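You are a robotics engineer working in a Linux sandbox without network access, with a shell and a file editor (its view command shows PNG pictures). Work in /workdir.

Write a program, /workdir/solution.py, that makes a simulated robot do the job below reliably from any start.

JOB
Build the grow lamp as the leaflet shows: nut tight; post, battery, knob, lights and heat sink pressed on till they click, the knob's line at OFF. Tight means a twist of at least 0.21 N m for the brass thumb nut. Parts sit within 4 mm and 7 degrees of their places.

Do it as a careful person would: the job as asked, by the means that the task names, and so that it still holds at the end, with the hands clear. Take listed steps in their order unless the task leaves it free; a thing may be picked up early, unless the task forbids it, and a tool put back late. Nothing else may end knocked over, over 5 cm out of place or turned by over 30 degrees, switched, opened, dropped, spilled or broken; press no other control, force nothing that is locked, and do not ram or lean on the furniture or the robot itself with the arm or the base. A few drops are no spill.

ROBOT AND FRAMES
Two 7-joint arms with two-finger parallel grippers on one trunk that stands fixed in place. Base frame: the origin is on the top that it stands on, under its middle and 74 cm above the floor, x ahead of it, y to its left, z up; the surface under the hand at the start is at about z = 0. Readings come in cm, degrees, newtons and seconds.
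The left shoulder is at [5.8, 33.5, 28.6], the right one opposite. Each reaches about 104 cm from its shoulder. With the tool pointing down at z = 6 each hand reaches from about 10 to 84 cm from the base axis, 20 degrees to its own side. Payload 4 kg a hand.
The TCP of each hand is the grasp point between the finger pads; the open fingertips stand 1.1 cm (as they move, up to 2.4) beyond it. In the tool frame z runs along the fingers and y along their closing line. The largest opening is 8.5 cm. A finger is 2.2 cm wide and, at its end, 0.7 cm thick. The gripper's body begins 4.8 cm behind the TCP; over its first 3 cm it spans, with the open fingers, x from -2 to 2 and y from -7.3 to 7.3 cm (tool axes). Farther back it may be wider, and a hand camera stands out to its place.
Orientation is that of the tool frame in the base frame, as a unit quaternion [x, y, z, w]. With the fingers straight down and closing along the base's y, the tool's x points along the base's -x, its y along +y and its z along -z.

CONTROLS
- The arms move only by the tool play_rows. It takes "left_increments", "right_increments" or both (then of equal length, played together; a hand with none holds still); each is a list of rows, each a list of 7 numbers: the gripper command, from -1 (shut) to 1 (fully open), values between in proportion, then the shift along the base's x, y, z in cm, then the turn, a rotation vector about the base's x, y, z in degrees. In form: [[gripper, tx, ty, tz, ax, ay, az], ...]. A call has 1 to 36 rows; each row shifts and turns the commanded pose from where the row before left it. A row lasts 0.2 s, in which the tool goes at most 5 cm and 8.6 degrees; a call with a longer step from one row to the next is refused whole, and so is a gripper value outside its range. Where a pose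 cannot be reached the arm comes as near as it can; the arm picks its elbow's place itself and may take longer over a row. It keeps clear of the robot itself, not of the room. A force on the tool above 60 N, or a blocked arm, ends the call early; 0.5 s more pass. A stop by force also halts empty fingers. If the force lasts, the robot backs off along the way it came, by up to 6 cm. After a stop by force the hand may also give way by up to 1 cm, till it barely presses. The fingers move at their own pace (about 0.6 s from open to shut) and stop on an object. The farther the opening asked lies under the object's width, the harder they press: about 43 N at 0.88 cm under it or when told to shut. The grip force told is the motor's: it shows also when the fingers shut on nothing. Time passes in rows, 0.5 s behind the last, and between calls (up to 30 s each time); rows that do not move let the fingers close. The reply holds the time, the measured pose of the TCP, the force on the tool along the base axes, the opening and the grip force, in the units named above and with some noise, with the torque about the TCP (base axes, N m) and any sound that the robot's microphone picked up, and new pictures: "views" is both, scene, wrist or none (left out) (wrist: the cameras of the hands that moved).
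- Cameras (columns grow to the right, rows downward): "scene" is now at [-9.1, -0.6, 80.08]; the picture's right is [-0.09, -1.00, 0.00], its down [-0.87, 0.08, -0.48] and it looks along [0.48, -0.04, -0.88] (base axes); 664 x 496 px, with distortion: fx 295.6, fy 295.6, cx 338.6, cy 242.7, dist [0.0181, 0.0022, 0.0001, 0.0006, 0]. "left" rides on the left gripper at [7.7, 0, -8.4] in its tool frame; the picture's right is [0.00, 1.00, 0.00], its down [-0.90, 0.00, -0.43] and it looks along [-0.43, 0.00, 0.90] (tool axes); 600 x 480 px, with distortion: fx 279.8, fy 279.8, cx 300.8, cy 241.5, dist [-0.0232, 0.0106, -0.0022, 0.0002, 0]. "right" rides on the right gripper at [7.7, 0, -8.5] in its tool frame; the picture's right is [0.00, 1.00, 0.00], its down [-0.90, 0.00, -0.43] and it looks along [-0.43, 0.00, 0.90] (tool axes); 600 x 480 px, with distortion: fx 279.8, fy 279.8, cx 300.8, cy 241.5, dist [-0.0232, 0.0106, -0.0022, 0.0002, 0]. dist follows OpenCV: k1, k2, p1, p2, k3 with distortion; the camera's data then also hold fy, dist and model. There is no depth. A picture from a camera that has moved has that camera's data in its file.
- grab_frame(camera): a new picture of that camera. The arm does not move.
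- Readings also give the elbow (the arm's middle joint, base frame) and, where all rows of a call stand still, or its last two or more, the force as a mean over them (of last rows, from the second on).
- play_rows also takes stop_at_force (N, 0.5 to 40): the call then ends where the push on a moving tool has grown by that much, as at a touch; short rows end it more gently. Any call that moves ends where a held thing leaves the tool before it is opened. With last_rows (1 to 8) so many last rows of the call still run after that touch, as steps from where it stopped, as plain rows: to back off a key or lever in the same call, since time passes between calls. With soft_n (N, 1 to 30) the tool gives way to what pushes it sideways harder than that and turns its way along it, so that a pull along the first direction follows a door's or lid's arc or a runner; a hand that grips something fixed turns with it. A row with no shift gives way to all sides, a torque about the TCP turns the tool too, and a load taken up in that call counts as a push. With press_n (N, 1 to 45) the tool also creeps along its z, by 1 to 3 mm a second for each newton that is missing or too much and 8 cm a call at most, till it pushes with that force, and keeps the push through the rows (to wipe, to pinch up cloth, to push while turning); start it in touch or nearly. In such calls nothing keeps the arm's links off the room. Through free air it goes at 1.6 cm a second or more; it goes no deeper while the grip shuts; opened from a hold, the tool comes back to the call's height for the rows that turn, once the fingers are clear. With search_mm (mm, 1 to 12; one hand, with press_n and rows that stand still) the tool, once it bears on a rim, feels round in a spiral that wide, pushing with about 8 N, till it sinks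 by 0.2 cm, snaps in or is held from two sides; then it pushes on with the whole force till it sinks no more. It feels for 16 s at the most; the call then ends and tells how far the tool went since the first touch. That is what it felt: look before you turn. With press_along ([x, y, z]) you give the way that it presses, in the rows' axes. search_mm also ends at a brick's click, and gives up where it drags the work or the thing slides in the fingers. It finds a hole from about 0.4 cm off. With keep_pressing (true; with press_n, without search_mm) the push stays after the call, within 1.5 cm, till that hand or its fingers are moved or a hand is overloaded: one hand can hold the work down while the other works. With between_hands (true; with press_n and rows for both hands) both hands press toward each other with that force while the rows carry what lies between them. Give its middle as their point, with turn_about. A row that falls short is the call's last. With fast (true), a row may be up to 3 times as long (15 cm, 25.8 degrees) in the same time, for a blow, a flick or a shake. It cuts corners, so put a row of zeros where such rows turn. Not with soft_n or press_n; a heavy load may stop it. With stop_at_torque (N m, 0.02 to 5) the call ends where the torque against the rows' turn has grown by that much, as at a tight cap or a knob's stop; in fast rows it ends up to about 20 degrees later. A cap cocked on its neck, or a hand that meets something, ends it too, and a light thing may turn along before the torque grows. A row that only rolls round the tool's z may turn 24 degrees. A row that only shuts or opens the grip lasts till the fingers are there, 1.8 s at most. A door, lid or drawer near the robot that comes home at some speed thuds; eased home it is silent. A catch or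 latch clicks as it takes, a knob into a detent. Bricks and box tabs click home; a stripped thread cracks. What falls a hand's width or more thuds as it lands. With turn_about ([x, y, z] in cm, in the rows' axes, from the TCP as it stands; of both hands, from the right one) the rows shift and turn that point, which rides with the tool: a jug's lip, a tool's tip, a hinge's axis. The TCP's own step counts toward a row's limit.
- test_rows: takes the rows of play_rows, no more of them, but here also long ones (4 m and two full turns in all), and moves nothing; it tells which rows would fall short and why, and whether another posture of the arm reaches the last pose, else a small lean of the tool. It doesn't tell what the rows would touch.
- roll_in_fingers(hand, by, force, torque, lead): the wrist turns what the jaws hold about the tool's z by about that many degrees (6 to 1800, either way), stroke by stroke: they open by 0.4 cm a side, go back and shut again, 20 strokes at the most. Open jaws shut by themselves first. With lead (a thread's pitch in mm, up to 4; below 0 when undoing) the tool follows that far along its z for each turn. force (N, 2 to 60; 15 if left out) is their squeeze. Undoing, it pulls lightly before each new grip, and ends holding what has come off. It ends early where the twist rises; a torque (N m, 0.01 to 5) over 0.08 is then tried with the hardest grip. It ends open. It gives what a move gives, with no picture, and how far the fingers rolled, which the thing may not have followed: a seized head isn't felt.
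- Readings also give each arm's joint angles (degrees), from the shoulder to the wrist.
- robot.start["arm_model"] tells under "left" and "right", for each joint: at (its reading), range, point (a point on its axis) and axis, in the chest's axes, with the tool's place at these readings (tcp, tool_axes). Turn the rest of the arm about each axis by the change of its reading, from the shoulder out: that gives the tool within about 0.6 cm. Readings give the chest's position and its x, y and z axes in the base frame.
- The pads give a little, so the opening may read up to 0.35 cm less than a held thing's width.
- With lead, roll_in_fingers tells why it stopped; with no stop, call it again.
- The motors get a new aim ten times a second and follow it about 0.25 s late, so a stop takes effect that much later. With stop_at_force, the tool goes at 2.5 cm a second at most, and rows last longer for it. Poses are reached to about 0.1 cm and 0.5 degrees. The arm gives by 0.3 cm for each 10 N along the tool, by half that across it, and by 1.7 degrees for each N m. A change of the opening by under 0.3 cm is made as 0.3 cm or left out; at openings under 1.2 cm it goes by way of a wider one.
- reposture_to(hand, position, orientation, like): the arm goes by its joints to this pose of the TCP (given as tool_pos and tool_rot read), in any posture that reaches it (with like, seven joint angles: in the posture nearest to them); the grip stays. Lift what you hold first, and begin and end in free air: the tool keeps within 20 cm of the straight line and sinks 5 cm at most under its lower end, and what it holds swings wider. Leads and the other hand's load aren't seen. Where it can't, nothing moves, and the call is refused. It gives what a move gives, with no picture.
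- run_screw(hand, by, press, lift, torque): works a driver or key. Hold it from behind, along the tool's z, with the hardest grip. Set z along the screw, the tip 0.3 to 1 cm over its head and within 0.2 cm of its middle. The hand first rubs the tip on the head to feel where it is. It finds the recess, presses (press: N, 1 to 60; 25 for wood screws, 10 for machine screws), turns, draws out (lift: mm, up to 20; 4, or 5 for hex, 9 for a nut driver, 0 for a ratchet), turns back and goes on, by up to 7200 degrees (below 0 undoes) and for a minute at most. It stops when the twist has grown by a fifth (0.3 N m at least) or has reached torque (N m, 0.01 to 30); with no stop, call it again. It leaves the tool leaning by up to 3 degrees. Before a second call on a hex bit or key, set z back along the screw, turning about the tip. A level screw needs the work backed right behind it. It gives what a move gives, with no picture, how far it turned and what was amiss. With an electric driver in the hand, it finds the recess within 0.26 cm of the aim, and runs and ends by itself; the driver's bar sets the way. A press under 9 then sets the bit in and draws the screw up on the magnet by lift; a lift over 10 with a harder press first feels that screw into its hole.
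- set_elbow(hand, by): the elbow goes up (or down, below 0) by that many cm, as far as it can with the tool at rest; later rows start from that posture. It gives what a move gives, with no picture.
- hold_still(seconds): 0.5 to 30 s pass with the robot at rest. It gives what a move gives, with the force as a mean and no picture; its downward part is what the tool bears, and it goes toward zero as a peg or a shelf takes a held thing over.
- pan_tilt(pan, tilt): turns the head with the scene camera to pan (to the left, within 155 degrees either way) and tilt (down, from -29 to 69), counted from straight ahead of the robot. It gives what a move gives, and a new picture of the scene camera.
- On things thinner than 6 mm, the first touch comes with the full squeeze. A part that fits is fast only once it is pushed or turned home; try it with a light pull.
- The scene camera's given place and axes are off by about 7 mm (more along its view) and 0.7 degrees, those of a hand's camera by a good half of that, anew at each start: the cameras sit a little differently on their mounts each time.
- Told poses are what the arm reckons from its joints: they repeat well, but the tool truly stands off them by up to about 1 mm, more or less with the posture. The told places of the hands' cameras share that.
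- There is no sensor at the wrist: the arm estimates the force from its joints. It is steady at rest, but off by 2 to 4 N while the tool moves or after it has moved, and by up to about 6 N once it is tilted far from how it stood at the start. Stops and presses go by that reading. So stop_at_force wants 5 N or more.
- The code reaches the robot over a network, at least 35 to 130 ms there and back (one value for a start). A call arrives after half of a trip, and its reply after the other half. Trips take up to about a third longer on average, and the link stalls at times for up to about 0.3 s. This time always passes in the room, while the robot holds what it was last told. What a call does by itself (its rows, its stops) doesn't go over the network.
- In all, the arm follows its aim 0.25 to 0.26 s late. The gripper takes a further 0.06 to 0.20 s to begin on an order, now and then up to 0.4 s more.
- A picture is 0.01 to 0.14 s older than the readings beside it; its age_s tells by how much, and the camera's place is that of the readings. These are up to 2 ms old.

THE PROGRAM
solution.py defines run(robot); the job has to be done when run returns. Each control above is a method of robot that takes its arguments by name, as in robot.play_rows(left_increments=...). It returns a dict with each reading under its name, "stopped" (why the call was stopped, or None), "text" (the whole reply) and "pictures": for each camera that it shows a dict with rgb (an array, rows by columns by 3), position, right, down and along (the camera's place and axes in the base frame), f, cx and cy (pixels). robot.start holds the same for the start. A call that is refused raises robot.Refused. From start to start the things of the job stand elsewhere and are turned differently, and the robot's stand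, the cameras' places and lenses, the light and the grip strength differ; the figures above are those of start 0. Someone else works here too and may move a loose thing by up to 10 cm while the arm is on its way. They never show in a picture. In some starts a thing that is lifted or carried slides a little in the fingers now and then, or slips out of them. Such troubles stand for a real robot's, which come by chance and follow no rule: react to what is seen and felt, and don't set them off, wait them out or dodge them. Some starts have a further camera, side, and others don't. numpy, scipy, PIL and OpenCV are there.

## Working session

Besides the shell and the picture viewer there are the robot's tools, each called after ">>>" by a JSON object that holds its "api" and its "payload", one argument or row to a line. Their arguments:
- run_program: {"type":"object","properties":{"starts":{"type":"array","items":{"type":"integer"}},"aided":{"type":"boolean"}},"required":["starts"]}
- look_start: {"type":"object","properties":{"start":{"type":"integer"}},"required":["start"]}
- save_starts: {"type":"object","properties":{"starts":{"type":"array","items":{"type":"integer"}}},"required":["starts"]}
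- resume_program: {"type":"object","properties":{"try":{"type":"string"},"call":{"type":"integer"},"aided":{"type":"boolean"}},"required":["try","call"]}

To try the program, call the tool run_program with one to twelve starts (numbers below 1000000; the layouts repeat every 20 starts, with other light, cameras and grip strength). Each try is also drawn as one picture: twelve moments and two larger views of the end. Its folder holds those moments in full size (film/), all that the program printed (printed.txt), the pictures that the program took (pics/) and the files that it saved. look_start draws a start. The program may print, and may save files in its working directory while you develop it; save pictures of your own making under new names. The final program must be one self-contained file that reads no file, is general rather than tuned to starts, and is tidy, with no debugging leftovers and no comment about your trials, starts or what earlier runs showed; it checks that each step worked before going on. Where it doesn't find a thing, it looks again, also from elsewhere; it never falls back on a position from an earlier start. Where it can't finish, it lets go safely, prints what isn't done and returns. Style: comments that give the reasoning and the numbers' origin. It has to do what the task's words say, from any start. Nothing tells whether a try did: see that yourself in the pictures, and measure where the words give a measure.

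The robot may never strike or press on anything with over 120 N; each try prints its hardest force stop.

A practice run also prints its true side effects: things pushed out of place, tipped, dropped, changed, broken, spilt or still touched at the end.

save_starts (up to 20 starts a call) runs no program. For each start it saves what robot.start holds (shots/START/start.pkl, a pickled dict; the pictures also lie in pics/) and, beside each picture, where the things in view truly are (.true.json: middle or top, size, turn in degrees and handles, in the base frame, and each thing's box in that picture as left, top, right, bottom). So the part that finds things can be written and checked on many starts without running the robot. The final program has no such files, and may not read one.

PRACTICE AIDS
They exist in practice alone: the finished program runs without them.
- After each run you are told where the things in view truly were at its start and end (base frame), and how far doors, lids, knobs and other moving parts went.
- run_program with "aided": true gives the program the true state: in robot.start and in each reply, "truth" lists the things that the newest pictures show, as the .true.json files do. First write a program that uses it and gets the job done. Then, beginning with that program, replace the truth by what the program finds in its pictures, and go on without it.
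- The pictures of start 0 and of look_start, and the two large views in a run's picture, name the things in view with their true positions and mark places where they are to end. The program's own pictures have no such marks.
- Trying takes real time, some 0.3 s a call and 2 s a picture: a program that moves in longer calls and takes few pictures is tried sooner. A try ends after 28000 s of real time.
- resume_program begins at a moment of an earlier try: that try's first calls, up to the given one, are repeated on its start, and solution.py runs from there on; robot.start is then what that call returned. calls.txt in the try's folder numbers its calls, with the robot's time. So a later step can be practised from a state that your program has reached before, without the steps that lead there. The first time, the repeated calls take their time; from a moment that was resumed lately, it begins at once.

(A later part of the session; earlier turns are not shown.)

```bash
cd /workdir; cat src/10_geometry.py src/20_shapes.py src/25_kit.py
```

```text
import itertools
import math
from dataclasses import dataclass, replace
from functools import cached_property, lru_cache

import cv2
import numpy as np
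from scipy.ndimage import maximum_filter
from scipy.spatial.distance import cdist
from scipy.spatial.transform import Rotation

# ---------------------------------------------------------------- geometry
# Lengths are in cm and angles in degrees.  A pose is a 4 x 4 matrix.

X, Y, Z = np.eye(3)
DOWN = np.diag([-1.0, 1.0, -1.0])       # fingers down, camera towards the robot


def unit(v):
    return v / (np.linalg.norm(v, axis=-1, keepdims=True) + 1e-12)


def wrap(angle, period=360.0):
    return (angle + period / 2) % period - period / 2


def turn(vector):
    """Rotation matrix of a rotation vector."""
    return cv2.Rodrigues(np.radians(np.asarray(vector, float)))[0]


def turn_of(R):
    return Rotation.from_matrix(R).as_rotvec(degrees=True)


def frame(p=(0, 0, 0), R=np.eye(3)):
    T = np.eye(4)
    T[:3, :3], T[:3, 3] = R, p
    return T


def inverse(T):
    return frame(-T[:3, :3].T @ T[:3, 3], T[:3, :3].T)


def apply(T, points):
    return np.asarray(points, float) @ T[:3, :3].T + T[:3, 3]


def shifted(T, by):
    return frame(T[:3, 3] + by, T[:3, :3])


def nudged(T, step):
    """T after a small shift and turn (six numbers) about its own origin."""
    return frame(T[:3, 3] + step[:3], turn(step[3:]) @ T[:3, :3])


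def offset(A, B):
    """The shift and turn (six numbers) that take pose A to pose B."""
    return np.r_[B[:3, 3] - A[:3, 3], turn_of(B[:3, :3] @ A[:3, :3].T)]


def heading(v):
    return math.degrees(math.atan2(v[1], v[0]))


def angle_between(a, b):
    return math.degrees(math.acos(np.clip(unit(a) @ unit(b), -1, 1)))


def turn_onto(a, b):
    """The least rotation that takes direction a to direction b."""
    return turn(unit(np.cross(a, b)) * angle_between(a, b))


def aim(yaw, lean=0.0):
    """Tool pointing down, turned by yaw and leant about its closing line
    (above 0 the wrist moves to the camera's side)."""
    return turn(yaw * Z) @ turn(-lean * Y) @ DOWN


class Shape:
    """A rigid thing: convex solids, the edges a camera sees, and coloured spots."""

    def __init__(self):
        self.solids, self.hull, self._edges, self._spots = [], [], [], []

    def line(self, a, b, side, other=None, smooth=False):
        """An edge between faces with the normals side and other.  A smooth one
        (a facet border of a round face) shows only where it is the outline."""
        a, b = np.asarray(a, float), np.asarray(b, float)
        length = np.linalg.norm(b - a)
        n = int(length / 0.3) + 1
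        rest = np.r_[(b - a) / n, side, side if other is None else other, smooth]
        self._edges += [np.r_[a + (b - a) * (i + 0.5) / n, rest] for i in range(n)]

    @staticmethod
    def outline(at, size, z):
        """Corners of a rectangle (size is a pair) or a circle (size is its radius)."""
        if np.ndim(size):
            xy = np.array([[1, 1], [-1, 1], [-1, -1], [1, -1]]) * np.asarray(size) / 2
        else:
            a = np.linspace(0, 2 * np.pi, 72 if size > 2 else 32, endpoint=False)
            xy = size * np.c_[np.cos(a), np.sin(a)]
        return np.c_[xy + at, np.full(len(xy), z)]

    def mark(self, at, size, z, up=1):
        """The rim of a hole or a label on a level face."""
        ring = self.outline(at, size, z)
        for a, b in zip(ring, np.roll(ring, -1, 0)):
            self.line(a, b, up * Z)
        return self

    def rounding(self, size, z, radius):
        """The outline of a box's rounded top edges."""
        for t in np.radians([0, 22.5, 45, 67.5, 90]):
            ring = self.outline((0, 0), np.subtract(size, 2 * radius * (1 - math.sin(t))),
                                z - radius * (1 - math.cos(t)))
            for a, b in zip(ring, np.roll(ring, -1, 0)):
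                out = unit(np.cross(b - a, Z))
                self.line(a, b, *(math.sin(t + d) * out + math.cos(t + d) * Z
                                  for d in (-np.pi / 16, np.pi / 16)), smooth=True)
        return self

    def prism(self, at, size, z0, z1, top=None, edges='bst', paint=None, pose=np.eye(4)):
        """A box or a cone; edges picks its bottom, side and top edges."""
        low = apply(pose, self.outline(at, size, z0))
        high = apply(pose, self.outline(at, size if top is None else top, z1))
        up, n = pose[:3, 2], len(low)
        sides = unit(np.cross(np.roll(low, -1, 0) - low, high - low))
        for i in range(n if edges else 0):
            j = (i + 1) % n
            if 'b' in edges:
                self.line(low[i], low[j], sides[i], -up)
            if 't' in edges:
                self.line(high[i], high[j], sides[i], up)
            if 's' in edges:
                self.line(low[i], high[i], sides[i], sides[i - 1], smooth=n > 4)
        some = slice(None, None, max(1, n // 16))
        normals = np.vstack([sides[some], up, -up])
        anchors = np.vstack([low[some], high[0], low[0]])
        self.solids.append((normals, (normals * anchors).sum(1)))
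        self.hull.append((low[some], high[some]))
        if paint:
            for i in range(0, n, max(1, n // 8)):
                j = (i + 1) % n
                self.spot((low[i] + low[j] + high[i] + high[j]) / 4, paint, sides[i])
        return self

    def spot(self, p, colour, normal=Z):
        self._spots.append((np.asarray(p, float), np.asarray(normal, float), colour))
        return self

    def spots_round(self, radius, z, colour, up=1):
        for p in self.outline((0, 0), radius, z)[::4 if radius <= 2 else 9]:
            self.spot(p, colour, up * Z)
        return self

    @cached_property
    def edges(self):
        e = np.array(self._edges)
        return e[:, 0:3], e[:, 3:6], e[:, 6:9], e[:, 9:12], e[:, 12] > 0

    @cached_property
    def spots(self):
        return tuple(np.array(column) for column in zip(*self._spots))

    @cached_property
    def corners(self):
        return np.vstack([np.vstack(pair) for pair in self.hull])

    @cached_property
    def middle(self):
        return (self.corners.min(0) + self.corners.max(0)) / 2

    @cached_property
    def radius(self):
        return np.linalg.norm(self.corners - self.middle, axis=1).max()

    @cached_property
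    def skin(self):
        """Points along the solids' edges, a centimetre apart at most."""
        points = []
        for low, high in self.hull:
            for a, b in zip(np.vstack([low, high, low]),
                            np.vstack([np.roll(low, 1, 0), np.roll(high, 1, 0), high])):
                points.append(np.linspace(a, b, int(np.linalg.norm(b - a)) + 2))
        points = np.vstack(points)
        return points[np.unique(np.round(points / 0.35), axis=0, return_index=True)[1]]

    def gaps(self, points):
        """How far each point is outside each solid (at least), below 0 inside."""
        return np.array([(points @ n.T - d).max(1) for n, d in self.solids])

    def way_out(self, points, way, margin=0.0):
        """How far each point must go that way to be past the shape, grown by margin."""
        need = np.zeros(len(points))
        for n, d in self.solids:
            slope = n @ way
            slope[np.abs(slope) < 1e-6] = 1e-6
            cross = (d + margin - points @ n.T) / slope
            enter, leave = cross[:, slope < 0].max(1), cross[:, slope > 0].min(1)
            need = np.maximum(need, np.where(enter < leave, leave, 0))
        return need

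    def hides(self, points, eye, margin=-0.02):
        """Which points the solids, grown by margin, hide from the eye."""
        hidden = np.zeros(len(points), bool)
        rays = unit(points - eye)
        if not (np.linalg.norm(np.cross(rays, self.middle - eye), axis=1) < self.radius + 0.5).any():
            return hidden
        for n, d in self.solids:
            here, there = points @ n.T - d - margin, eye @ n.T - d - margin
            cross = here / (here - there + 1e-12)
            enter = np.where(here > 0, np.where(there > 0, 2, cross), 0).max(1)
            leave = np.where((here <= 0) & (there > 0), cross, 1).min(1)
            hidden |= enter < leave
        return hidden


def facing(edges, eye):
    """Which edge samples show from the eye (or from each of many eyes)."""
    P, _, A, B, smooth = edges
    a = eye @ A.T > (P * A).sum(1)
    b = eye @ B.T > (P * B).sum(1)
    return np.where(smooth, a ^ b, a | b)


# ---------------------------------------------------------------- the hand

def knuckle(width):
    """(y, z) of a finger's outer pivot: its 5.75 cm link swings about (1.32, -7.75)."""
    sine = (min(width, 8.5) / 2 - 0.55) / 5.75
    return 1.32 + 5.75 * sine, -7.75 + 5.75 * math.sqrt(1 - sine * sine)


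def fingertip(width):
    """How far the fingertips stand beyond the TCP: 1.1 cm open, 2.4 cm shut."""
    return knuckle(width)[1] + 4.45


def bar(shape, a, b, breadth, thickness):
    """Adds a link from a to b, both (y, z) in the tool frame."""
    a, b = np.r_[0, a], np.r_[0, b]
    w = unit(b - a)
    shape.prism((0, 0), (breadth, thickness), -0.4, np.linalg.norm(b - a) + 0.4, edges='',
                pose=frame(a, np.c_[X, np.cross(w, X), w]))


@lru_cache(maxsize=None)
def gripper(width, whole=False):
    """The hand at an opening, measured in pictures that the other hand took of it:
    what its own camera sees of it, or the whole with cameras and wrist, a little large."""
    shape, tip = Shape(), fingertip(width)
    y, z = knuckle(width)
    swing = math.asin((y - 1.32) / 5.75) - math.asin(3.7 / 5.75)
    crank = (3.06 + 3.17 * math.cos(swing + 0.12), -8.35 - 3.17 * math.sin(swing + 0.12))
    for s in (1, -1):
        shape.prism((0, s * (width / 2 + 0.37)), (2.2, 0.74), tip - 3.8, tip, edges='')
        shape.prism((0, s * (width / 2 + 0.95)), (1.5, 0.6), tip - 3.8, tip - 0.7, edges='')
        bar(shape, (s * 1.32, -7.75), (s * y, z), 3.9, 1.2)
        bar(shape, (s * y, z + 0.2), (s * (y + 1.8), z - 0.65), 2.7, 1.2)
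        bar(shape, (s * (y + 1.8), z - 0.65), (s * crank[0], crank[1]), 2.7, 1.2)
    shape.prism((0, 0), (6.0, 8.4), -10.0, -6.5, top=(3.0, 4.0), edges='')
    shape.prism((0, 0), 4.1, -13.0, -10.0, edges='')
    if whole:
        shape.prism((0, 0), (3.1, 4.2), -1.55, 1.55, edges='', pose=frame((8.3, 0, -9.75), turn(-25 * Y)))     # the camera
        shape.prism((5.6, 0), (4.0, 4.2), -13.0, -9.9, edges='')        # its strut
        shape.prism((-4.4, 0), (2.8, 4.0), -12.5, -7.8, edges='')       # the cable's plug
        shape.prism((2.4, 0), (13.6, 10.4), -17.5, -13.0, edges='')
        shape.prism((0, 0), (10.0, 10.0), -36.0, -17.5, edges='')
    return shape


# ---------------------------------------------------------------- the kit
# Sizes were measured in close-up pictures.  Each thing's origin is at its bottom,
# and in the finished lamp all of them have the foot's heading.

DECK = 1.2                  # the foot's top
SOCKET, RING, BAY, PIN = (-8.5, 2.5), (1.5, 2.0), (-7.5, -4.2), (8.5, -4.2)
HOLES = {'red': 6.2, 'blue': 10.0, 'white': 13.8}       # along the head, as its labels say
HEAD_TOP = 1.38
TRAY_FLOOR = 0.4
STANDS = {'post': (5.5, 2.0), 'spacer': (-6.0, -8.0)}       # holder and peg on the yellow tray
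O = (0, 0)


def foot_shape():
    s = Shape().prism(O, (22.7, 13.7), 0, DECK, edges='').rounding((23, 14), DECK, 0.3)
    s.prism(SOCKET, (3.09, 3.09), DECK, 4.6).mark(SOCKET, (2.27, 2.27), 4.6)
    s.prism(RING, 3.74, DECK, 1.72, edges='bt').mark(RING, 3.54, 1.72)
    s.prism(BAY, (5.7, 3.5), DECK, 2.0).mark(BAY, (5.16, 2.96), 2.0)
    s.prism(PIN, 0.27, DECK, 2.2, edges='st')
    for x, y in itertools.product((-10, -4, 6, 10), (-1.2, 2, 6)):
        s.spot((x, y, DECK), 'olive')
    return s


def tray_shape(colour):
    s = Shape().prism(O, (24, 28), 0, TRAY_FLOOR, edges='')
    for k, (length, out) in enumerate(((25, 14.5), (29, 12.5)) * 2):
        side = frame(R=turn(90 * k * Z))
        s.prism((0, out - 0.35), (length - 1, 0.7), 0, 1.45, edges='', pose=side)
        s.line(*apply(side, [(x, out, 1.35) for x in (2 - length / 2, length / 2 - 2)]), Z)
        for x in (-0.4, -0.15, 0.15, 0.4):
            s.spot(apply(side, (x * length, out - 1.8, TRAY_FLOOR)), colour)
    return s


def yellow_tray_shape():
    """With the post's holder and the spacer's peg."""
    s = tray_shape('yellow').prism(STANDS['post'], (3.3, 3.3), TRAY_FLOOR, 3.4, paint='wood')
    return s.prism(STANDS['spacer'], 0.33, TRAY_FLOOR, 1.4, edges='t')


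def grey_tray_shape():
    """With three wooden rings for the lights."""
    s = tray_shape('grey')
    for x in (-6.5, 0, 6.5):
        s.prism((x, -8.5), 1.6, TRAY_FLOOR, 1.4, paint='wood')
    return s


def leaflet_shape():
    """An A3 sheet on a stand, leaning back from its lower edge."""
    board = frame(0.35 * Z, turn(-27 * X))
    s = Shape().prism((0, 0.15), (42, 0.3), 0, 29.7, pose=board).prism((0, 3), (40, 4), 0, 0.2, edges='')
    for x, z in itertools.product((-20.3, 20.3), (4, 9, 14)):
        s.spot(apply(board, (x, 0, z)), 'paper', -board[:3, 1])
    for x in np.linspace(-20, 20, 9):       # the bare table just before it tells its depth
        s.spot(apply(board, (x, 0, 0.4)), 'paper', -board[:3, 1]).spot((x, -0.8, 0), 'wood')
    return s.spot((-22.5, 1, 0), 'wood').spot((22.5, 1, 0), 'wood')


def head_shape():
    s = Shape().prism(O, (2.7, 2.7), 0, 2.0).mark(O, (1.22, 1.22), 2.0).mark(O, (1.22, 1.22), 0, -1)
    s.prism((2.55, 0), (2.4, 1.75), 0, 1.72, edges='t')
    s.prism((10, 0), (12.4, 4.8), 0, HEAD_TOP)
    for x in HOLES.values():
        s.mark((x, 0), 0.95, HEAD_TOP).mark((x, 0), 0.95, 0, -1)
        s.spot((x, 1.7, HEAD_TOP), 'white').spot((x, 1.7, 0), 'white', -Z).spot((x, -1.7, 0), 'white', -Z)
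    for x, colour in ((HOLES['red'], 'line'), (HOLES['blue'], 'label')):
        s.mark((x, -1.86), (3.18, 1.13), HEAD_TOP)
        s.spot((x - 1.2, -1.86, HEAD_TOP), colour).spot((x + 1.2, -1.86, HEAD_TOP), colour)
    for x in (4.33, 15.67):
        s.prism((x, 0), (0.3, 3.73), HEAD_TOP, 1.87, edges='t')
    return s.spot((2.5, 0, 1.72), 'white').spot((2.5, 0, 0), 'white', -Z)


def sink_shape():
    """A hollow lid with eight fins; of the inner ones only the ends show well."""
    s = Shape().prism(O, (12.3, 4.7), 0, 1.6, edges='bs', paint='black').mark(O, (11.8, 4.2), 0, -1)
    fins = np.linspace(-2.25, 2.25, 8)
    for y in fins[[0, -1]]:
        s.prism((0, y), (12.3, 0.2), 1.6, 2.4, edges='st')
    for x in (-6.15, 6.15):
        for a, b in zip(fins, fins[1:]):
            s.line((x, a + 0.1, 1.6), (x, b - 0.1, 1.6), Z, x * X)
        for y in fins[1:-1]:
            s.line((x, y - 0.1, 2.4), (x, y + 0.1, 2.4), Z, x * X)
            for side in (-0.1, 0.1):
                s.line((x, y + side, 1.6), (x, y + side, 2.4), side * Y, x * X)
    for x, y in itertools.product((-5.3, -2, 2, 5.3), (-1.3, 1.3)):
        s.spot((x, y, 2.0), 'black').spot((x, y, 0), 'black', -Z)
    return s


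def post_shape():
    s = Shape().prism(O, (1.8, 1.8), 0, 12.0, edges='bs').prism(O, (2.7, 2.7), 12.0, 12.5)
    s.prism(O, (1.2, 1.2), 12.5, 14.35).prism(O, 0.35, 14.35, 16.6, edges='st')
    for side in (X, Y, -X, -Y):
        s.spot(side + 12.5 * Z, 'steel')
        for z in (4.5, 7.5, 10.5):
            s.spot(0.9 * side + z * Z, 'steel', side)
    return s


def battery_shape():
    """Green all over but for the lettering on its long sides."""
    s = Shape().prism(O, (5.0, 2.8), 0, 2.8)
    for x, y in itertools.product((-2.15, 2.15), (-1, 1)):
        s.spot((x, y * 0.8, 2.8), 'green').spot((x, y * 0.8, 0), 'green', -Z).spot((x, y * 1.4, 1.4), 'green', y * Y)
    return s.spot((2.5, 0, 1.4), 'green', X).spot((-2.5, 0, 1.4), 'green', -X)


# The strokes of "7.4 V", as (x, z) on the battery's -y side.
LETTERING = (((-1.85, 2.18), (-1.15, 2.18), (-1.62, 1.15)), ((-0.8, 1.15), (-0.8, 1.25)),
             ((0.1, 1.15), (0.1, 2.2), (-0.5, 1.43), (0.3, 1.43)), ((0.98, 2.2), (1.4, 1.15), (1.83, 2.2)))


def knob_shape():
    s = Shape().prism(O, 1.4, 0, 1.6, paint='shaded').prism(O, 1.4, 1.6, 1.8, 1.28, edges='t')
    s.mark((0, 0.65), (0.2, 1.1), 1.8)
    for x, y in ((-0.75, 0), (0.75, 0), (0, -0.75)):
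        s.spot((x, y, 1.8), 'white').spot((x, y, 0), 'white', -Z)
    return s


def washer_shape(radius, bore, z0, z1, colour):
    s = Shape().prism(O, radius, z0, z1, paint=colour).mark(O, bore, z1)
    return s.spots_round((radius + bore) / 2, z1, colour).spots_round((radius + bore) / 2, z0, colour, -1)


def nut_shape():
    return washer_shape(1.5, 0.42, 0.4, 1.4, 'brass').prism(O, 0.85, 0, 0.4, edges='bs').mark(O, 0.42, 0, -1)


def saucer_shape():
    s = Shape().prism(O, 3.12, 0, 2.0, 3.9, paint='clay').mark(O, 3.47, 2.0)
    return s.spots_round(2.1, 2.0, 'clay').spots_round(2.1, 0, 'clay', -1)


def light_shape(colour):
    s = Shape().prism(O, 1.3, 1.0, 2.2, paint='shaded' if colour == 'white' else colour)
    s.prism(O, 0.88, 0.3, 1.0, edges='s', paint='cream').prism(O, 0.58, 0, 0.3, 0.88, edges='bs')
    return s.spots_round(0.7, 2.2, colour).spot((0, 0, 2.2), colour).spots_round(0.3, 0, 'glowing', -1)


UPRIGHT, UPSIDE_DOWN, ON_SIDE, ON_END = (0, 0, 0), (180, 0, 0), (90, 0, 0), (0, 90, 0)
ON_STEM = (59, 0, 0)        # a light on the rims of its cap and its stem
ON_EDGE = (ON_END, (0, -90, 0), ON_SIDE)
ATILT = ((0, 30, 0), (0, -30, 0), (30, 0, 0))       # let go like this, a squat part drops upright
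SQUAT = ('battery', 'knob', 'spacer', 'nut')


@dataclass(eq=False)
class Kind:
    """What is known of a thing before it is seen."""
    shape: Shape
    period: float               # the turn about its z after which it is the same; 0 if round
    colour: str = None          # a colour that always shows near its middle
    rests: tuple = (UPRIGHT,)   # the ways that it can lie,
    propped: tuple = ()         # and lean on something after a fall, if it is long


ANY_WAY = (UPRIGHT, UPSIDE_DOWN, ON_SIDE)
KINDS = {
    'foot': Kind(foot_shape(), 360),
    'yellow tray': Kind(yellow_tray_shape(), 360),
    'grey tray': Kind(grey_tray_shape(), 360),
    'leaflet': Kind(leaflet_shape(), 360),
    'saucer': Kind(saucer_shape(), 0, 'clay', (UPRIGHT, UPSIDE_DOWN)),
    'battery': Kind(battery_shape(), 180, 'green', (UPRIGHT, ON_END)),
    'knob': Kind(knob_shape(), 0, 'white', ANY_WAY),
    'post': Kind(post_shape(), 90, None, (UPRIGHT, (88, 0, 0)), ((68, 0, 0), (110, 0, 0))),
    'head': Kind(head_shape(), 360, 'white', ANY_WAY + ((-90, 0, 0),)),
    'spacer': Kind(washer_shape(1.1, 0.65, 0, 0.8, 'dark'), 0, 'dark', (UPRIGHT, ON_SIDE)),
    'nut': Kind(nut_shape(), 0, 'brass', ANY_WAY),
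    **{colour + ' light': Kind(light_shape(colour), 0, colour, ANY_WAY + (ON_STEM,)) for colour in HOLES},
    'heat sink': Kind(sink_shape(), 180, 'black', ANY_WAY),
}


@dataclass(eq=False)
class Hold:
    """A way to take a part: across width, with the pads on the band from low to high."""
    width: float
    low: float
    high: float
    yaws: tuple = (0,)      # of the tool about the part's z, besides those that symmetry gives
    x: float = 0.0
    cost: float = 0.0

    @property
    def middle(self):
        return np.array([self.x, 0, (self.low + self.high) / 2])


@dataclass(eq=False)
class Step:
    """One step of the leaflet."""
    part: str
    on: str             # what carries it
    seat: tuple         # where its origin ends, in that thing's frame
    entry: float        # how far above that it first meets anything,
    lodged: float       # below what height it has found its way in,
    proud: float        # and at what height it rests under a light push
    holds: tuple
    period: int = 0     # it may be seated at any multiple of this turn; 0 at any turn
    clicks: bool = True

    @property
    def spins(self):
        return [frame(R=turn(angle * Z)) for angle in range(0, 360, self.period or 15)]

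    @property
    def unmarked(self):
        """The step for a part that is only moved about, when the knob's line is no matter."""
        return replace(self, period=0, holds=[replace(self.holds[0], yaws=(0,))]) if self.part == 'knob' else self


STEPS = (
    Step('saucer', 'foot', (*RING, DECK), 0.5, 0.22, 0, (Hold(7.8, 0.7, 2.0),), clicks=False),
    Step('battery', 'foot', (*BAY, DECK), 0.8, 0.35, 0.1, (Hold(2.8, 1.1, 2.8), Hold(5.0, 1.1, 2.8, (90,), cost=0.5)), 180),
    Step('knob', 'foot', (*PIN, DECK), 1.0, 0.55, 0.2, (Hold(2.8, 0.35, 1.6, tuple(range(0, 360, 15))),), 360),
    Step('post', 'foot', (*SOCKET, DECK), 3.4, 0.7, 0.15, (Hold(1.2, 12.6, 14.35), Hold(1.8, 8.5, 11.0, cost=2)), 90),
    Step('head', 'post', (0, 0, 12.5), 4.1, 1.2, 0,
         (Hold(2.7, 0.35, 2.0, (0, 180)), Hold(4.8, 0.2, 1.38, (0, 180), 7.4, 1.5)), 360, clicks=False),
    Step('spacer', 'head', (0, 0, 2.0), 2.1, 1.4, 0, (Hold(2.2, 0.15, 0.8),), clicks=False),
    Step('nut', 'head', (0, 0, 2.8), 1.3, 1.08, 0.8, (Hold(3.0, 0.4, 1.4),), clicks=False),
    *(Step(colour + ' light', 'head', (x, 0, HEAD_TOP - 1.0), 1.0, 0.82, 0.4, (Hold(2.6, 1.15, 2.2),))
      for colour, x in HOLES.items()),
    Step('heat sink', 'head', (10, 0, HEAD_TOP), 1.15, 0.45, 0.15, (Hold(4.7, 0.5, 2.4),), 180),
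)
STEP_OF = {step.part: step for step in STEPS}
DROOP = 2.5         # degrees by which the head hangs on the post till the nut is tight
```

```bash
cd /workdir; cat src/30_vision.py
```

```text
# ---------------------------------------------------------------- vision

# The ranges of log(red / green), log(blue / green) and log brightness that each
# material takes under the room's lights, in a camera that shows its own hand as HAND_GREY.
HAND_GREY = np.float32([56, 55.5, 57.5])
TOE = 14        # with this added, sRGB values are a plain power of the light
PALETTE = {
    'olive': ((-0.17, -0.03), (-0.11, 0.0), (3.9, 4.85)),
    'clay': ((0.42, 0.66), (-0.6, -0.2), (3.8, 5.0)),
    'white': ((-0.05, 0.09), (-0.25, 0.04), (5.25, 5.6)),
    'shaded': ((-0.06, 0.14), (-0.36, 0.06), (4.7, 5.6)),       # the side of a white thing
    'red': ((0.7, 1.6), (-0.25, 0.08), (3.9, 5.2)),
    'line': ((0.14, 1.6), (-0.18, 0.08), (4.2, 5.5)),           # red, blurred with white
    'blue': ((-0.7, -0.15), (0.4, 1.0), (4.0, 5.2)),
    'label': ((-0.7, -0.05), (0.15, 1.0), (4.3, 5.4)),          # blue, blurred with white
    'paper': ((-0.08, 0.1), (-0.1, 0.1), (4.4, 5.6)),
    'steel': ((-0.08, 0.1), (-0.15, 0.1), (4.4, 5.6)),          # where it mirrors the ceiling
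    'black': ((-0.12, 0.16), (-0.5, 0.18), (2.0, 4.25)),
    'dark': ((-0.06, 0.18), (-0.55, 0.16), (3.0, 4.6)),
    'green': ((-0.8, -0.28), (-0.78, -0.35), (4.0, 5.15)),
    'brass': ((0.12, 0.45), (-2.6, -0.85), (3.9, 5.3)),
    'wood': ((0.14, 0.4), (-0.6, -0.2), (4.3, 5.35)),
    'cream': ((-0.03, 0.12), (-0.6, -0.15), (4.6, 5.6)),
    'glowing': ((-0.05, 0.12), (-0.6, 0.04), (5.0, 5.6)),       # cream that faces the light
    'yellow': ((0.07, 0.22), (-0.85, -0.62), (4.6, 5.35)),
    'grey': ((-0.08, 0.04), (-0.04, 0.07), (4.8, 5.35)),
}


def likeness(tones, colour, shade=0.0):
    """How well pixels fit a colour of the palette, which may be darker by shade, from 0 to 1."""
    low, high = np.float32(PALETTE[colour]).T
    miss = (tones - np.clip(tones, low - np.float32(shade * Z), high)) / np.float32([0.05, 0.07, 0.15])
    return np.exp(-(miss ** 2).sum(2) / 2)


@dataclass(eq=False)
class Body:
    """A shape at a pose: in the base frame, or in the tool's if it rides with the hand."""
    shape: Shape
    pose: np.ndarray
    in_hand: bool = False
    score: float = 0.0


def score_of(body):
    return body.score


def middle_of(body):
    return apply(body.pose, body.shape.middle)


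def lowest(body):
    return (body.shape.corners @ body.pose[2, :3]).min() + body.pose[2, 3]


def squared(body, normal):
    """The body turned about its middle to lie true against a face with that normal
    (the table, a finger's pad), if that takes less than 8 degrees."""
    own = normal @ body.pose[:3, :3]
    R = body.pose[:3, :3] @ turn_onto(np.where(np.abs(own) < 0.14, 0, own), own)
    return Body(body.shape, frame(middle_of(body) - R @ body.shape.middle, R), body.in_hand, body.score)


def rolled(body, angle):
    """The body in the same place, turned about its own x."""
    R = body.pose[:3, :3] @ turn(angle * X)
    return Body(body.shape, frame(middle_of(body) - R @ body.shape.middle, R), body.in_hand, body.score)


def laid(shape, R, place):
    """The pose of a shape turned by R that lies with its middle over the place."""
    return frame(place - (R @ shape.middle) * [1, 1, 0] - (shape.corners @ R[2]).min() * Z, R)


def settled(body):
    """A body that touches down nearly upright, once it has been let go."""
    R = turn_onto(body.pose[:3, 2], Z) @ body.pose[:3, :3]
    return Body(body.shape, laid(body.shape, R, np.r_[middle_of(body)[:2], lowest(body)]))


def on_table(body):
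    return Body(body.shape, frame(body.pose[:3, 3] * [1, 1, 0], turn(heading(body.pose[:3, 0]) * Z)))


def sample(image, pixels, mode=cv2.INTER_LINEAR):
    return cv2.remap(image, pixels.astype(np.float32), None, mode, borderMode=cv2.BORDER_REPLICATE)


def told_camera(picture):
    u, _, vt = np.linalg.svd(np.c_[picture['right'], picture['down'], picture['along']])
    return frame(picture['position'], u @ vt)


class View:
    """One picture of a hand's camera, with the tool's pose and what may hide things."""

    def __init__(self, arm, reply):
        picture = reply['pictures'][arm.side]
        self.arm, self.lens = arm, picture
        self.told = told_camera(picture)
        self.width = round(reply[arm.side + '_width'], 1)
        self.held, self.blockers = [arm.held] if arm.held else [], []
        self.forget()

    def forget(self):
        """Frees the maps that a search has made."""
        self._likeness, self._grain = {}, {}

    @property
    def soft(self):
        return cv2.GaussianBlur(self.lens['rgb'].astype(np.float32), (0, 0), 0.7)

    @cached_property
    def tones(self):
        """The picture in the palette's terms, without its camera's cast and exposure."""
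        raw = self.soft
        rgb = (raw + TOE) * self.arm.gains - TOE
        # A clipped channel tells only the least that it is: it is taken for the strongest.
        rgb += np.clip((raw - 245) / 8, 0, 1) * (rgb.max(2, keepdims=True) - rgb)
        log = np.log(np.clip(rgb, 0, 255) + 8)
        return np.dstack([log[..., 0] - log[..., 1], log[..., 2] - log[..., 1], log.mean(2)])

    @cached_property
    def slopes(self):
        return [cv2.Sobel(self.soft, -1, dx, 1 - dx, scale=1 / 8) for dx in (1, 0)]

    @cached_property
    def level(self):
        return cv2.GaussianBlur(self.soft.mean(2), (0, 0), 2.5) + 25

    @property
    def camera(self):
        return self.told @ self.arm.correction

    @property
    def tool(self):
        return self.told @ inverse(self.arm.told_mount)

    def place(self, body):
        return self.tool @ body.pose if body.in_hand else body.pose

    def pixels(self, Q):
        """Pixels of points in the camera's frame (OpenCV's lens model)."""
        k1, k2, p1, p2, _ = map(float, self.lens['dist'])
        z = np.maximum(Q[..., 2], 0.5)
        x, y = np.clip(Q[..., 0] / z, -3, 3), np.clip(Q[..., 1] / z, -3, 3)
        r = x * x + y * y
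        s = 1 + k1 * r + k2 * r * r
        u = self.lens['f'] * (x * s + 2 * p1 * x * y + p2 * (r + 2 * x * x)) + self.lens['cx']
        v = self.lens['fy'] * (y * s + p1 * (r + 2 * y * y) + 2 * p2 * x * y) + self.lens['cy']
        return np.stack([u, v], -1)

    def within(self, uv, border=4):
        h, w = self.lens['rgb'].shape[:2]
        u, v = uv[..., 0], uv[..., 1]
        return (u > border) & (v > border) & (u < w - 1 - border) & (v < h - 1 - border)

    def unblocked(self, points, body=None):
        """Which points (base frame) neither the hand nor another known thing hides."""
        eye = self.camera[:3, 3]
        clear = np.ones(len(points), bool)
        for other in [Body(gripper(self.width), np.eye(4), True)] + self.blockers:
            if body is not None and other.shape is body.shape:
                continue
            back = inverse(self.place(other))
            # Edges close to another outline are spoilt by the blur; what is held
            # touches the fingers and can spare no margin.
            margin = -0.03 if body is not None and body.in_hand or not other.in_hand else 0.15
            clear[clear] = ~other.shape.hides(apply(back, points[clear]), apply(back, eye), margin)
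        return clear

    @cached_property
    def open_pixels(self):
        """1 where the picture shows more than the hand and what it holds."""
        h, w = self.lens['rgb'].shape[:2]
        v, u = np.mgrid[3:h:6, 3:w:6].reshape(2, -1)
        rays = np.c_[(u - self.lens['cx']) / self.lens['f'], (v - self.lens['cy']) / self.lens['fy'], np.ones(len(u))]
        hidden = np.zeros(len(rays), bool)
        for body in [Body(gripper(self.width), np.eye(4))] + self.held:
            T = inverse(body.pose) @ self.arm.mount
            hidden |= body.shape.hides(apply(T, 30 * rays), T[:3, 3], 0.3)
        return cv2.resize(np.float32(~hidden).reshape(len(range(3, h, 6)), -1), (w, h))

    def likeness(self, colour):
        if colour not in self._likeness:
            self._likeness[colour] = likeness(self.tones, colour)
        return self._likeness[colour]

    def grain(self, blur):
        """The edges' directions as a field of doubled angles, in which the two sides
        of a line add up and the speckle of a cloth cancels."""
        if blur not in self._grain:
            gx, gy = self.slopes
            field = np.dstack([(gy * gy - gx * gx).sum(2), (-2 * gx * gy).sum(2)])
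            field /= ((gx * gx + gy * gy).sum(2) + (1.5 * EDGE_CONTRAST * self.level) ** 2)[..., None]
            self._grain[blur] = cv2.GaussianBlur(field, (0, 0), blur) * math.hypot(1, blur / 2)
        return self._grain[blur]

    def shown(self, body):
        """Indices of the body's edge samples that are in sight."""
        T, P = self.place(body), body.shape.edges[0]
        eye = apply(inverse(T), self.camera[:3, 3])
        Q = apply(inverse(self.camera) @ T, P)
        index = np.flatnonzero(facing(body.shape.edges, eye) & self.within(self.pixels(Q)) & (Q[:, 2] > 2))
        index = index[~body.shape.hides(P[index], eye)]
        return index[self.unblocked(apply(T, P[index]), body)]

    def trace(self, body, index, reach):
        """Looks across each edge sample for the picture's edge, within about reach
        pixels.  Gives the samples (camera frame), the pixel normals, the offsets
        found, their strengths (0 to 1) and the pixel length each one stands for."""
        T = inverse(self.camera) @ self.place(body)
        Q = apply(T, body.shape.edges[0][index])
        uv = self.pixels(Q)
        along = self.pixels(Q + body.shape.edges[1][index] @ T[:3, :3].T) - uv
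        length = np.linalg.norm(along, axis=1)
        along = unit(along)
        across = along[:, ::-1] * [1, -1]
        steps = np.arange(-math.ceil(4 * reach) - 1, math.ceil(4 * reach) + 2) / 2
        sums = [0, 0]
        for slide in (-1.5, 0, 1.5):
            grid = (uv + slide * along)[:, None] + steps[:, None] * across[:, None]
            for k in (0, 1):
                sums[k] = sums[k] + sample(self.slopes[k], grid, cv2.INTER_CUBIC) / 3
        rise, drift = (np.linalg.norm(sums[0] * d[:, None, :1] + sums[1] * d[:, None, 1:], axis=2)
                       for d in (across, along))
        contrast = np.maximum(rise - drift, 0) / sample(self.level, grid)
        strength = contrast ** 2 / (contrast ** 2 + EDGE_CONTRAST ** 2)
        peak = (rise[:, 1:-1] >= rise[:, :-2]) & (rise[:, 1:-1] > rise[:, 2:])
        merit = peak * (strength * np.sqrt(contrast) * np.exp(-(steps / reach) ** 2 / 2))[:, 1:-1]
        rows, k = np.arange(len(Q)), merit.argmax(1) + 1
        a, b, c = rise[rows, k - 1], rise[rows, k], rise[rows, k + 1]
        offset = steps[k] + 0.25 * np.clip((a - c) / (a - 2 * b + c - 1e-9), -1, 1)
        return Q, across, offset, strength[rows, k] * peak[rows, k - 1], length

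    def pull(self, body, index, reach):
        """The edges' pull on the body, as weighted least-squares rows: the gradient
        of each offset by its point (camera frame), the points, and the offsets."""
        Q, across, offset, strength, length = self.trace(body, index, reach)
        g = np.c_[across, -(across * Q[:, :2]).sum(1) / Q[:, 2]] * self.lens['f'] / Q[:, 2:]
        # An edge is good to about half a pixel, and errs alike over some ten pixels.
        w = np.sqrt(strength * np.minimum(length / 10, 1) / (1 + (2 * offset / reach) ** 2)) / 0.5
        return g * w[:, None], Q, offset * w


EDGE_CONTRAST = 0.02        # slope per pixel, as a share of the brightness: twice the grain
# The reaches, in pixels, by which a fit closes in:
FINE = (2.5, 2, 1.5, 1.2, 1.2)
COARSE = (5, 4, 3, 2, 2, 1.5, 1.2, 1.2)
WIDE = (10, 8, 7, 6) + COARSE       # from near by, this doesn't catch on the wrong side of a thin wall


def pose_rows(view, body, g, Q):
    """Rows for a shift and turn of the body in its parent's axes."""
    M = view.arm.mount if body.in_hand else view.camera
    g = g @ M[:3, :3].T
    return np.c_[g, np.radians(np.cross(apply(M, Q) - body.pose[:3, 3], g))]


def fit(body, views, sigma, reaches=FINE):
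    """The body moved onto its edges in the views.  sigma is how well its pose was
    known: three shifts and three turns in its parent's axes."""
    body, start = Body(body.shape, body.pose, body.in_hand), body.pose
    prior = 1 / np.maximum(sigma, 1e-4) ** 2
    for n, reach in enumerate(reaches):
        if n % 3 == 0:
            indices = [view.shown(body) for view in views]
        H = np.diag(prior)
        b = -prior * offset(start, body.pose)
        for view, index in zip(views, indices):
            if len(index):
                g, Q, r = view.pull(body, index, reach)
                J = pose_rows(view, body, g, Q)
                H, b = H + J.T @ J, b + J.T @ r
        body.pose = nudged(body.pose, np.linalg.solve(H, b))
    body.score = agreement(body, views, indices)
    return body


def agreement(body, views, indices):
    """The share of the edges in sight that the pictures bear out."""
    found, sought = 0.0, 10.0
    for view, index in zip(views, indices):
        if len(index):
            _, _, offset, strength, length = view.trace(body, index, 1.2)
            found += (length * strength * np.exp(-(offset / 1.2) ** 2 / 2)).sum()
            sought += length.sum()
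    return found / sought


def balance(arm, views):
    """Sets the camera's gains by its own hand, a grey card that every picture shows."""
    logs = np.log(np.vstack([view.soft[view.open_pixels == 0] for view in views]) + TOE)
    level = logs.mean(1, keepdims=True)
    arm.gains = (HAND_GREY + TOE) / np.exp(np.median(logs - level, axis=0) + np.median(level))


def calibrate(arm, foot, views):
    """Corrects the camera's place on its hand (told to about 0.4 cm and 0.4 degrees)
    till the views agree on the foot."""
    foot = on_table(foot)
    start = foot.pose
    prior = 1 / np.r_[0.4, 0.4, 0.6, 0.5, 0.5, 0.5, 2, 2, 0.02, 0.02, 0.02, 5] ** 2
    for n, reach in enumerate((8, 6, 5) + COARSE):
        if n % 3 == 0:
            indices = [view.shown(foot) for view in views]
        H, b = np.diag(prior), -prior * np.r_[offset(np.eye(4), arm.correction), offset(start, foot.pose)]
        for view, index in zip(views, indices):
            if len(index):
                # Blur takes half a pixel off a dark outline, so that from 33 cm the foot
                # looks 0.2 cm farther off than it is; this goes with the distance squared.
                seeming = Body(foot.shape, shifted(foot.pose, -0.2 * (view.camera[2, 3] / 33) ** 2 * Z))
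                g, Q, r = view.pull(seeming, index, reach)
                J = np.c_[-g, -np.radians(np.cross(Q, g)), pose_rows(view, foot, g, Q)]
                H, b = H + J.T @ J, b + J.T @ r
        step = np.linalg.solve(H, b)
        arm.correction = arm.correction @ nudged(np.eye(4), step[:6])
        foot.pose = nudged(foot.pose, step[6:])
    return agreement(foot, views, indices)
```

```bash
cd /workdir; cat src/35_search.py
```

```text
# ---------------------------------------------------------------- finding things

def batches(places, views, radius):
    """Each view with batches of the places that it shows, in its camera's frame."""
    for view in views:
        back = inverse(view.camera)
        middles = np.float32(apply(back, places))
        some = np.flatnonzero(view.within(view.pixels(middles), -8 * radius) & (middles[:, 2] > 5))
        for i in range(0, len(some), 4000):
            yield view, back[:3, :3], some[i:i + 4000], middles[some[i:i + 4000], None]


def colour_about(colour, places, views, offsets, gather):
    """The share of the views that show the colour at the offsets from each place: at any
    of them or on average, as gather has it."""
    found, sought = np.zeros(len(places)), np.full(len(places), 0.2)
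    for view, back, some, middles in batches(places, views, 0):
        weight = sample(view.open_pixels, view.pixels(middles))[:, 0]
        found[some] += weight * gather(sample(view.likeness(colour), view.pixels(middles + np.float32(offsets @ back.T))), 1)
        sought[some] += weight
    return found / sought


def telling(shape, R):
    """Which of the shape's spots have a known colour when it is turned by R: steel
    mirrors whatever is about, unless it faces up."""
    _, N, colours = shape.spots
    return (colours != 'steel') | (N @ R[2] > 0.6)


def colour_match(shape, R, places, views):
    """For the shape turned by R with its middle at each of the places: the share
    of its spots facing the cameras that have their colours."""
    if not shape.spots:
        return np.ones(len(places))
    P, N, colours = (column[telling(shape, R)] for column in shape.spots)
    P, N = (P - shape.middle) @ R.T, N @ R.T
    found, sought = np.zeros(len(places)), np.ones(len(places))
    for view, back, some, middles in batches(places, views, shape.radius):
        front = unit(view.camera[:3, 3] - places[some]) @ N.T > 0.3
        for colour in set(colours[front.any(0)]):
            k = (colours == colour) & front.any(0)
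            uv = view.pixels(middles + np.float32(P[k] @ back.T))
            weight = front[:, k] * view.within(uv) * sample(view.open_pixels, uv)
            found[some] += (weight * sample(view.likeness(colour), uv)).sum(1)
            sought[some] += weight.sum(1)
    return found / sought


def edge_match(shape, R, places, views, step):
    """The same for its edges: how well they run with the pictures' grain, blurred
    to suit the step between the places."""
    edges = [column[::len(column) // 160 + 1] for column in shape.edges]
    found, sought = np.zeros(len(places)), np.full(len(places), 10.0)
    for view, back, some, middles in batches(places, views, shape.radius):
        front = facing(edges, (view.camera[:3, 3] - places[some]) @ R + shape.middle)
        k = front.any(0)
        P, along = (np.float32(v[k] @ R.T @ back.T) for v in (edges[0] - shape.middle, edges[1]))
        Q = middles + P
        uv = view.pixels(Q)
        du, dv = np.moveaxis(along[:, :2] - Q[..., :2] / np.maximum(Q[..., 2:], 1) * along[:, 2:], 2, 0)
        weight = front[:, k] * view.within(uv) * sample(view.open_pixels, uv)
        blur = round(0.55 * step * view.lens['f'] / np.median(middles[..., 2]) + 0.5)
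        grain = sample(view.grain(min(blur, 8)), uv)
        run = (grain[..., 0] * (du * du - dv * dv) + grain[..., 1] * 2 * du * dv) / (du * du + dv * dv + 1e-9)
        found[some] += (weight * np.minimum(run, 0.8)).sum(1)
        sought[some] += weight.sum(1)
    return found / sought


def best_views(point, views, count=4):
    """The views that show a point from nearest by."""
    def distance(view):
        Q = apply(inverse(view.camera), point)
        uv = view.pixels(Q)
        shown = Q[2] > 2 and view.within(uv, 20) and sample(view.open_pixels, uv[None, None])[0, 0] > 0.5
        return np.linalg.norm(Q) + 100 * (not shown)
    return sorted(views, key=distance)[:count]


def colours_shown(body, views):
    """The share of the body's spots in plain sight that have their colours."""
    found, sought = 0.3, 0.3
    for view in views if body.shape.spots else ():
        P, N, colours = body.shape.spots
        T = view.place(body)
        eye = apply(inverse(T), view.camera[:3, 3])
        uv = view.pixels(apply(inverse(view.camera) @ T, P))
        seen = ((unit(eye - P) * N).sum(1) > 0.3) & view.within(uv) & ~body.shape.hides(P, eye, -0.08)
        for k in np.flatnonzero(seen & telling(body.shape, T[:3, :3]) & view.unblocked(apply(T, P), body)):
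            # In the hand's shadow, or turned from the light, a face is a third as bright;
            # and at a low angle the window's glare leaves a third of its colour.
            tones = sample(view.tones, uv[None, k:k + 1]) * [[1, 1, 1], [1.7, 1.7, 1], [3, 3, 1]]
            found += max(likeness(tones, colours[k])[0, 0], 0.75 * (likeness(tones, colours[k], 1.2) * [1, 0.9, 0.8]).max())
            sought += 1
    return found / sought


def colour_beyond(body, colour, views):
    """The share of a halo just outside the body's outline that has the colour still,
    as when a small model is laid over a piece of something larger."""
    found, sought = 0.0, 1.0
    for view in views:
        Q = apply(inverse(view.camera) @ view.place(body), body.shape.corners)
        if Q[:, 2].min() > 2:
            uv = view.pixels(Q)
            grown = uv[:, None] + Shape.outline(O, 2.5 + 0.3 * view.lens['f'] / Q[:, 2].mean(), 0)[::6, :2]
            hull = cv2.convexHull(np.float32(grown.reshape(-1, 2)))[:, 0]
            halo = np.linspace(hull, np.roll(hull, 1, 0), 8)
            weight = view.within(halo) * sample(view.open_pixels, halo) * np.linalg.norm(halo[1] - halo[0], axis=1)
            found += (weight * sample(view.likeness(colour), halo)).sum()
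            sought += weight.sum()
    return found / sought


def read_line(knob, views):
    """The knob turned so that its line lies on the reddest ray of its top, and how
    clearly that ray stands out, from 0 to 1."""
    angles = np.radians(np.arange(0, 360, 2))
    rays = np.array([np.c_[-r * np.sin(angles), r * np.cos(angles), np.full(180, 1.8)] for r in (0.45, 0.65, 0.85, 1.05)])
    redness, total = np.zeros(180), 1e-9
    for view in views:
        T = view.place(knob)
        eye = apply(inverse(T), view.camera[:3, 3]) - 1.8 * Z
        uv = view.pixels(apply(inverse(view.camera) @ T, rays))
        if unit(eye)[2] > 0.25 and view.within(uv).all():
            weight = 1 / (eye @ eye)
            seen = view.unblocked(apply(T, rays.reshape(-1, 3)), knob).reshape(4, -1)
            redness += weight * (seen * sample(view.tones, uv)[..., 0]).mean(0)
            total += weight
    redness = (redness - np.median(redness)) / total
    peak = np.maximum(redness - 0.6 * redness.max(), 0)
    T = knob.pose @ frame(R=turn(heading([peak @ np.cos(angles), peak @ np.sin(angles)]) * Z))
    return Body(knob.shape, T, knob.in_hand, knob.score), min(redness.max() / 0.08, 1)


def lettered(battery, views):
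    """How clearly the lettering stands upright on the battery's sides: about 1 if it is in
    plain sight, 0 if not.  Only this tells the battery's top from its other long faces."""
    x, z = np.mgrid[-2.1:2.11:0.1, 0.4:2.41:0.1].reshape(2, -1)
    strokes = np.vstack([np.linspace(a, b, 12) for line in LETTERING for a, b in itertools.pairwise(line)])
    ink = np.exp(-(cdist(np.c_[x, z], strokes).min(1) / 0.22) ** 2)
    terms, clarity = np.c_[ink, np.ones(len(x)), x, z, z * z], 0.0       # the rest takes up glare and shade
    for view, side in itertools.product(views, (1, -1)):
        P = apply(battery.pose, np.c_[side * x, np.full(len(x), -1.4 * side), z])
        uv = view.pixels(apply(inverse(view.camera), P))
        slope = -side * unit(view.camera[:3, 3] - P.mean(0)) @ battery.pose[:3, 1]
        seen = view.within(uv) & view.unblocked(P, battery)
        if slope > 0.15 and seen.mean() > 0.6:
            paleness = sample(view.tones, uv[None, seen])[0, :, :2].sum(1)
            clarity += min(slope / 0.4, 1) * np.linalg.lstsq(terms[seen], paleness, rcond=None)[0][0]
    return clarity


def ribbed(body, views):
    """How strongly lines run over the body's middle, from 0 to 1."""
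    spots = [view.pixels(apply(inverse(view.camera) @ view.place(body), [[body.shape.middle]])) for view in views]
    return min(1, np.mean([np.linalg.norm(sample(view.grain(3), uv)) for view, uv in zip(views, spots)]))


def appraise(body, views, sigma, reaches=COARSE):
    """The body fitted, with a score for how far edges and colours bear it out."""
    body = fit(body, views, sigma, reaches)
    up = views[0].place(body)[2, 2]
    if body.shape is KINDS['knob'].shape:
        body, line = read_line(body, views)
        body = fit(body, views, np.minimum(sigma, 0.5), FINE[2:])
        body.score *= 0.6 + 0.4 * line if up > 0.5 else 0.9
    if body.shape is KINDS['battery'].shape and not body.in_hand:
        # A plain face reads within 0.05 of nothing; so in doubt it lies as it was thought to.
        body = rolled(body, max((0, 90, 180, 270), key=lambda roll: lettered(rolled(body, roll), views) - 0.15 * bool(roll)))
    if body.shape is KINDS['nut'].shape and up < -0.5:
        body.score *= 1.25      # an upright nut has no edge that an overturned one lacks
    if body.shape is KINDS['heat sink'].shape and up < -0.5:
        body.score *= 1 - 0.5 * ribbed(body, views)         # its underside has no fins
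    body.score *= colours_shown(body, views) ** 0.5
    return body


def refit(body, views, sigmas):
    """The body fitted with the least of these freedoms that explains the pictures
    nearly as well as any, as a free fit also follows every glint and shadow."""
    best = None
    for sigma in sigmas:
        other = max((appraise(best or body, views, sigma, reaches) for reaches in (COARSE, WIDE)), key=score_of)
        if best is None or other.score > 1.15 * best.score + 0.04:
            best = other
    return best


def tumbled(body, views):
    """The body at the slant that fits best, as one that fell may lean on anything."""
    best, middle = body, middle_of(body)
    for tilt, yaw in itertools.product((5, 20, 35), range(0, 360, 45)):
        R = turn(tilt * turn(yaw * Z) @ X) @ body.pose[:3, :3]
        other = Body(body.shape, frame(middle - R @ body.shape.middle, R))
        other.pose = shifted(other.pose, (lowest(body) - lowest(other)) * Z)
        best = max(best, appraise(other, views, [0.5, 0.5, 0.5, 5, 5, 5], WIDE[2:]), key=score_of)
    return best


def search(kind, views, ground, rests=None, fallen=False):
    """Tries the thing at every place and heading, first by colour, then by edges, and
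    fits the best few.  ground(step) gives the places where it might stand."""
    shape = kind.shape
    step = float(np.clip(shape.radius / 11, 0.35, 1.2))
    places, starts = ground(step), []
    alone = np.ones(len(places))
    if kind.colour:
        star, halo = 0.85 * np.vstack([0 * X, np.eye(3), -np.eye(3)]), Shape.outline(O, shape.radius + 0.9, 0)[::3]
        share = colour_about(kind.colour, places + shape.middle[2] * Z, views, star, np.max)
        places = places[share > max(0.35, 0.7 * share.max(initial=0))]
        alone = 1 - 0.8 * colour_about(kind.colour, places + shape.middle[2] * Z, views, halo, np.mean)
    for rest in rests or kind.rests + kind.propped * fallen:
        period = kind.period if rest in (UPRIGHT, UPSIDE_DOWN) else 360
        tries = []
        count = 4 * math.ceil(math.radians(period) * shape.radius / step / 6)       # square to the table too
        for yaw in np.linspace(0, period, count or 1, endpoint=False):
            R = turn(yaw * Z) @ turn(rest)
            middles = places - ((shape.corners - shape.middle) @ R[2]).min() * Z
            colour = colour_match(shape, R, middles, views)
            good = np.flatnonzero(colour > max(0.3, 0.6 * colour.max(initial=0)))
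            worth = alone[good] * colour[good] ** 0.5 * edge_match(shape, R, middles[good], views, step)
            tries += [(worth[i], yaw, middles[good[i]], R) for i in np.argsort(-worth)[:40]]
        kept = []
        for one in sorted(tries, key=lambda t: -t[0]):
            if len(kept) < (10 if fallen else 3) and all(
                    np.linalg.norm(one[2] - other[2]) > 4 * step or abs(wrap(one[1] - other[1], period or 1)) > 40
                    for other in kept):
                kept.append(one)
        starts += kept

    def weighed(body):
        near = best_views(middle_of(body), views)
        score = body.score * (1 - 0.6 * colour_beyond(body, kind.colour, near) if kind.colour else 1)
        # In doubt, a thing still stands as it was laid out.
        return replace(body, score=score * (1 if body.pose[2, 2] > 0.9 else 0.92))

    def fitted(middle, R):
        if step > 1:        # a large thing has parallel lines, on which a fit from a step off would catch
            close = middle + np.mgrid[-3:4, -3:4, 0:1].reshape(3, -1).T * step / 4
            middle = close[np.argmax(colour_match(shape, R, close, views) * edge_match(shape, R, close, views, step / 4))]
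        return appraise(Body(shape, frame(middle - R @ shape.middle, R)), best_views(middle, views),
                        [step, step, 0.1, 0.3, 0.3, 8], (6 * min(step, 0.7) + 2,) + COARSE)

    fits = [fitted(middle, R) for worth, _, middle, R in starts if worth > 0.6 * max(start[0] for start in starts)]
    found = sorted(map(weighed, fits), key=score_of, reverse=True)
    if fallen:
        for body in sorted(fits, key=lambda body: -weighed(body).score)[:3]:
            leaning = weighed(tumbled(body, best_views(middle_of(body), views)))
            if leaning.score > 1.1 * found[0].score + 0.04:
                found.insert(0, leaning)
    for view in views:
        view.forget()
    return found
```

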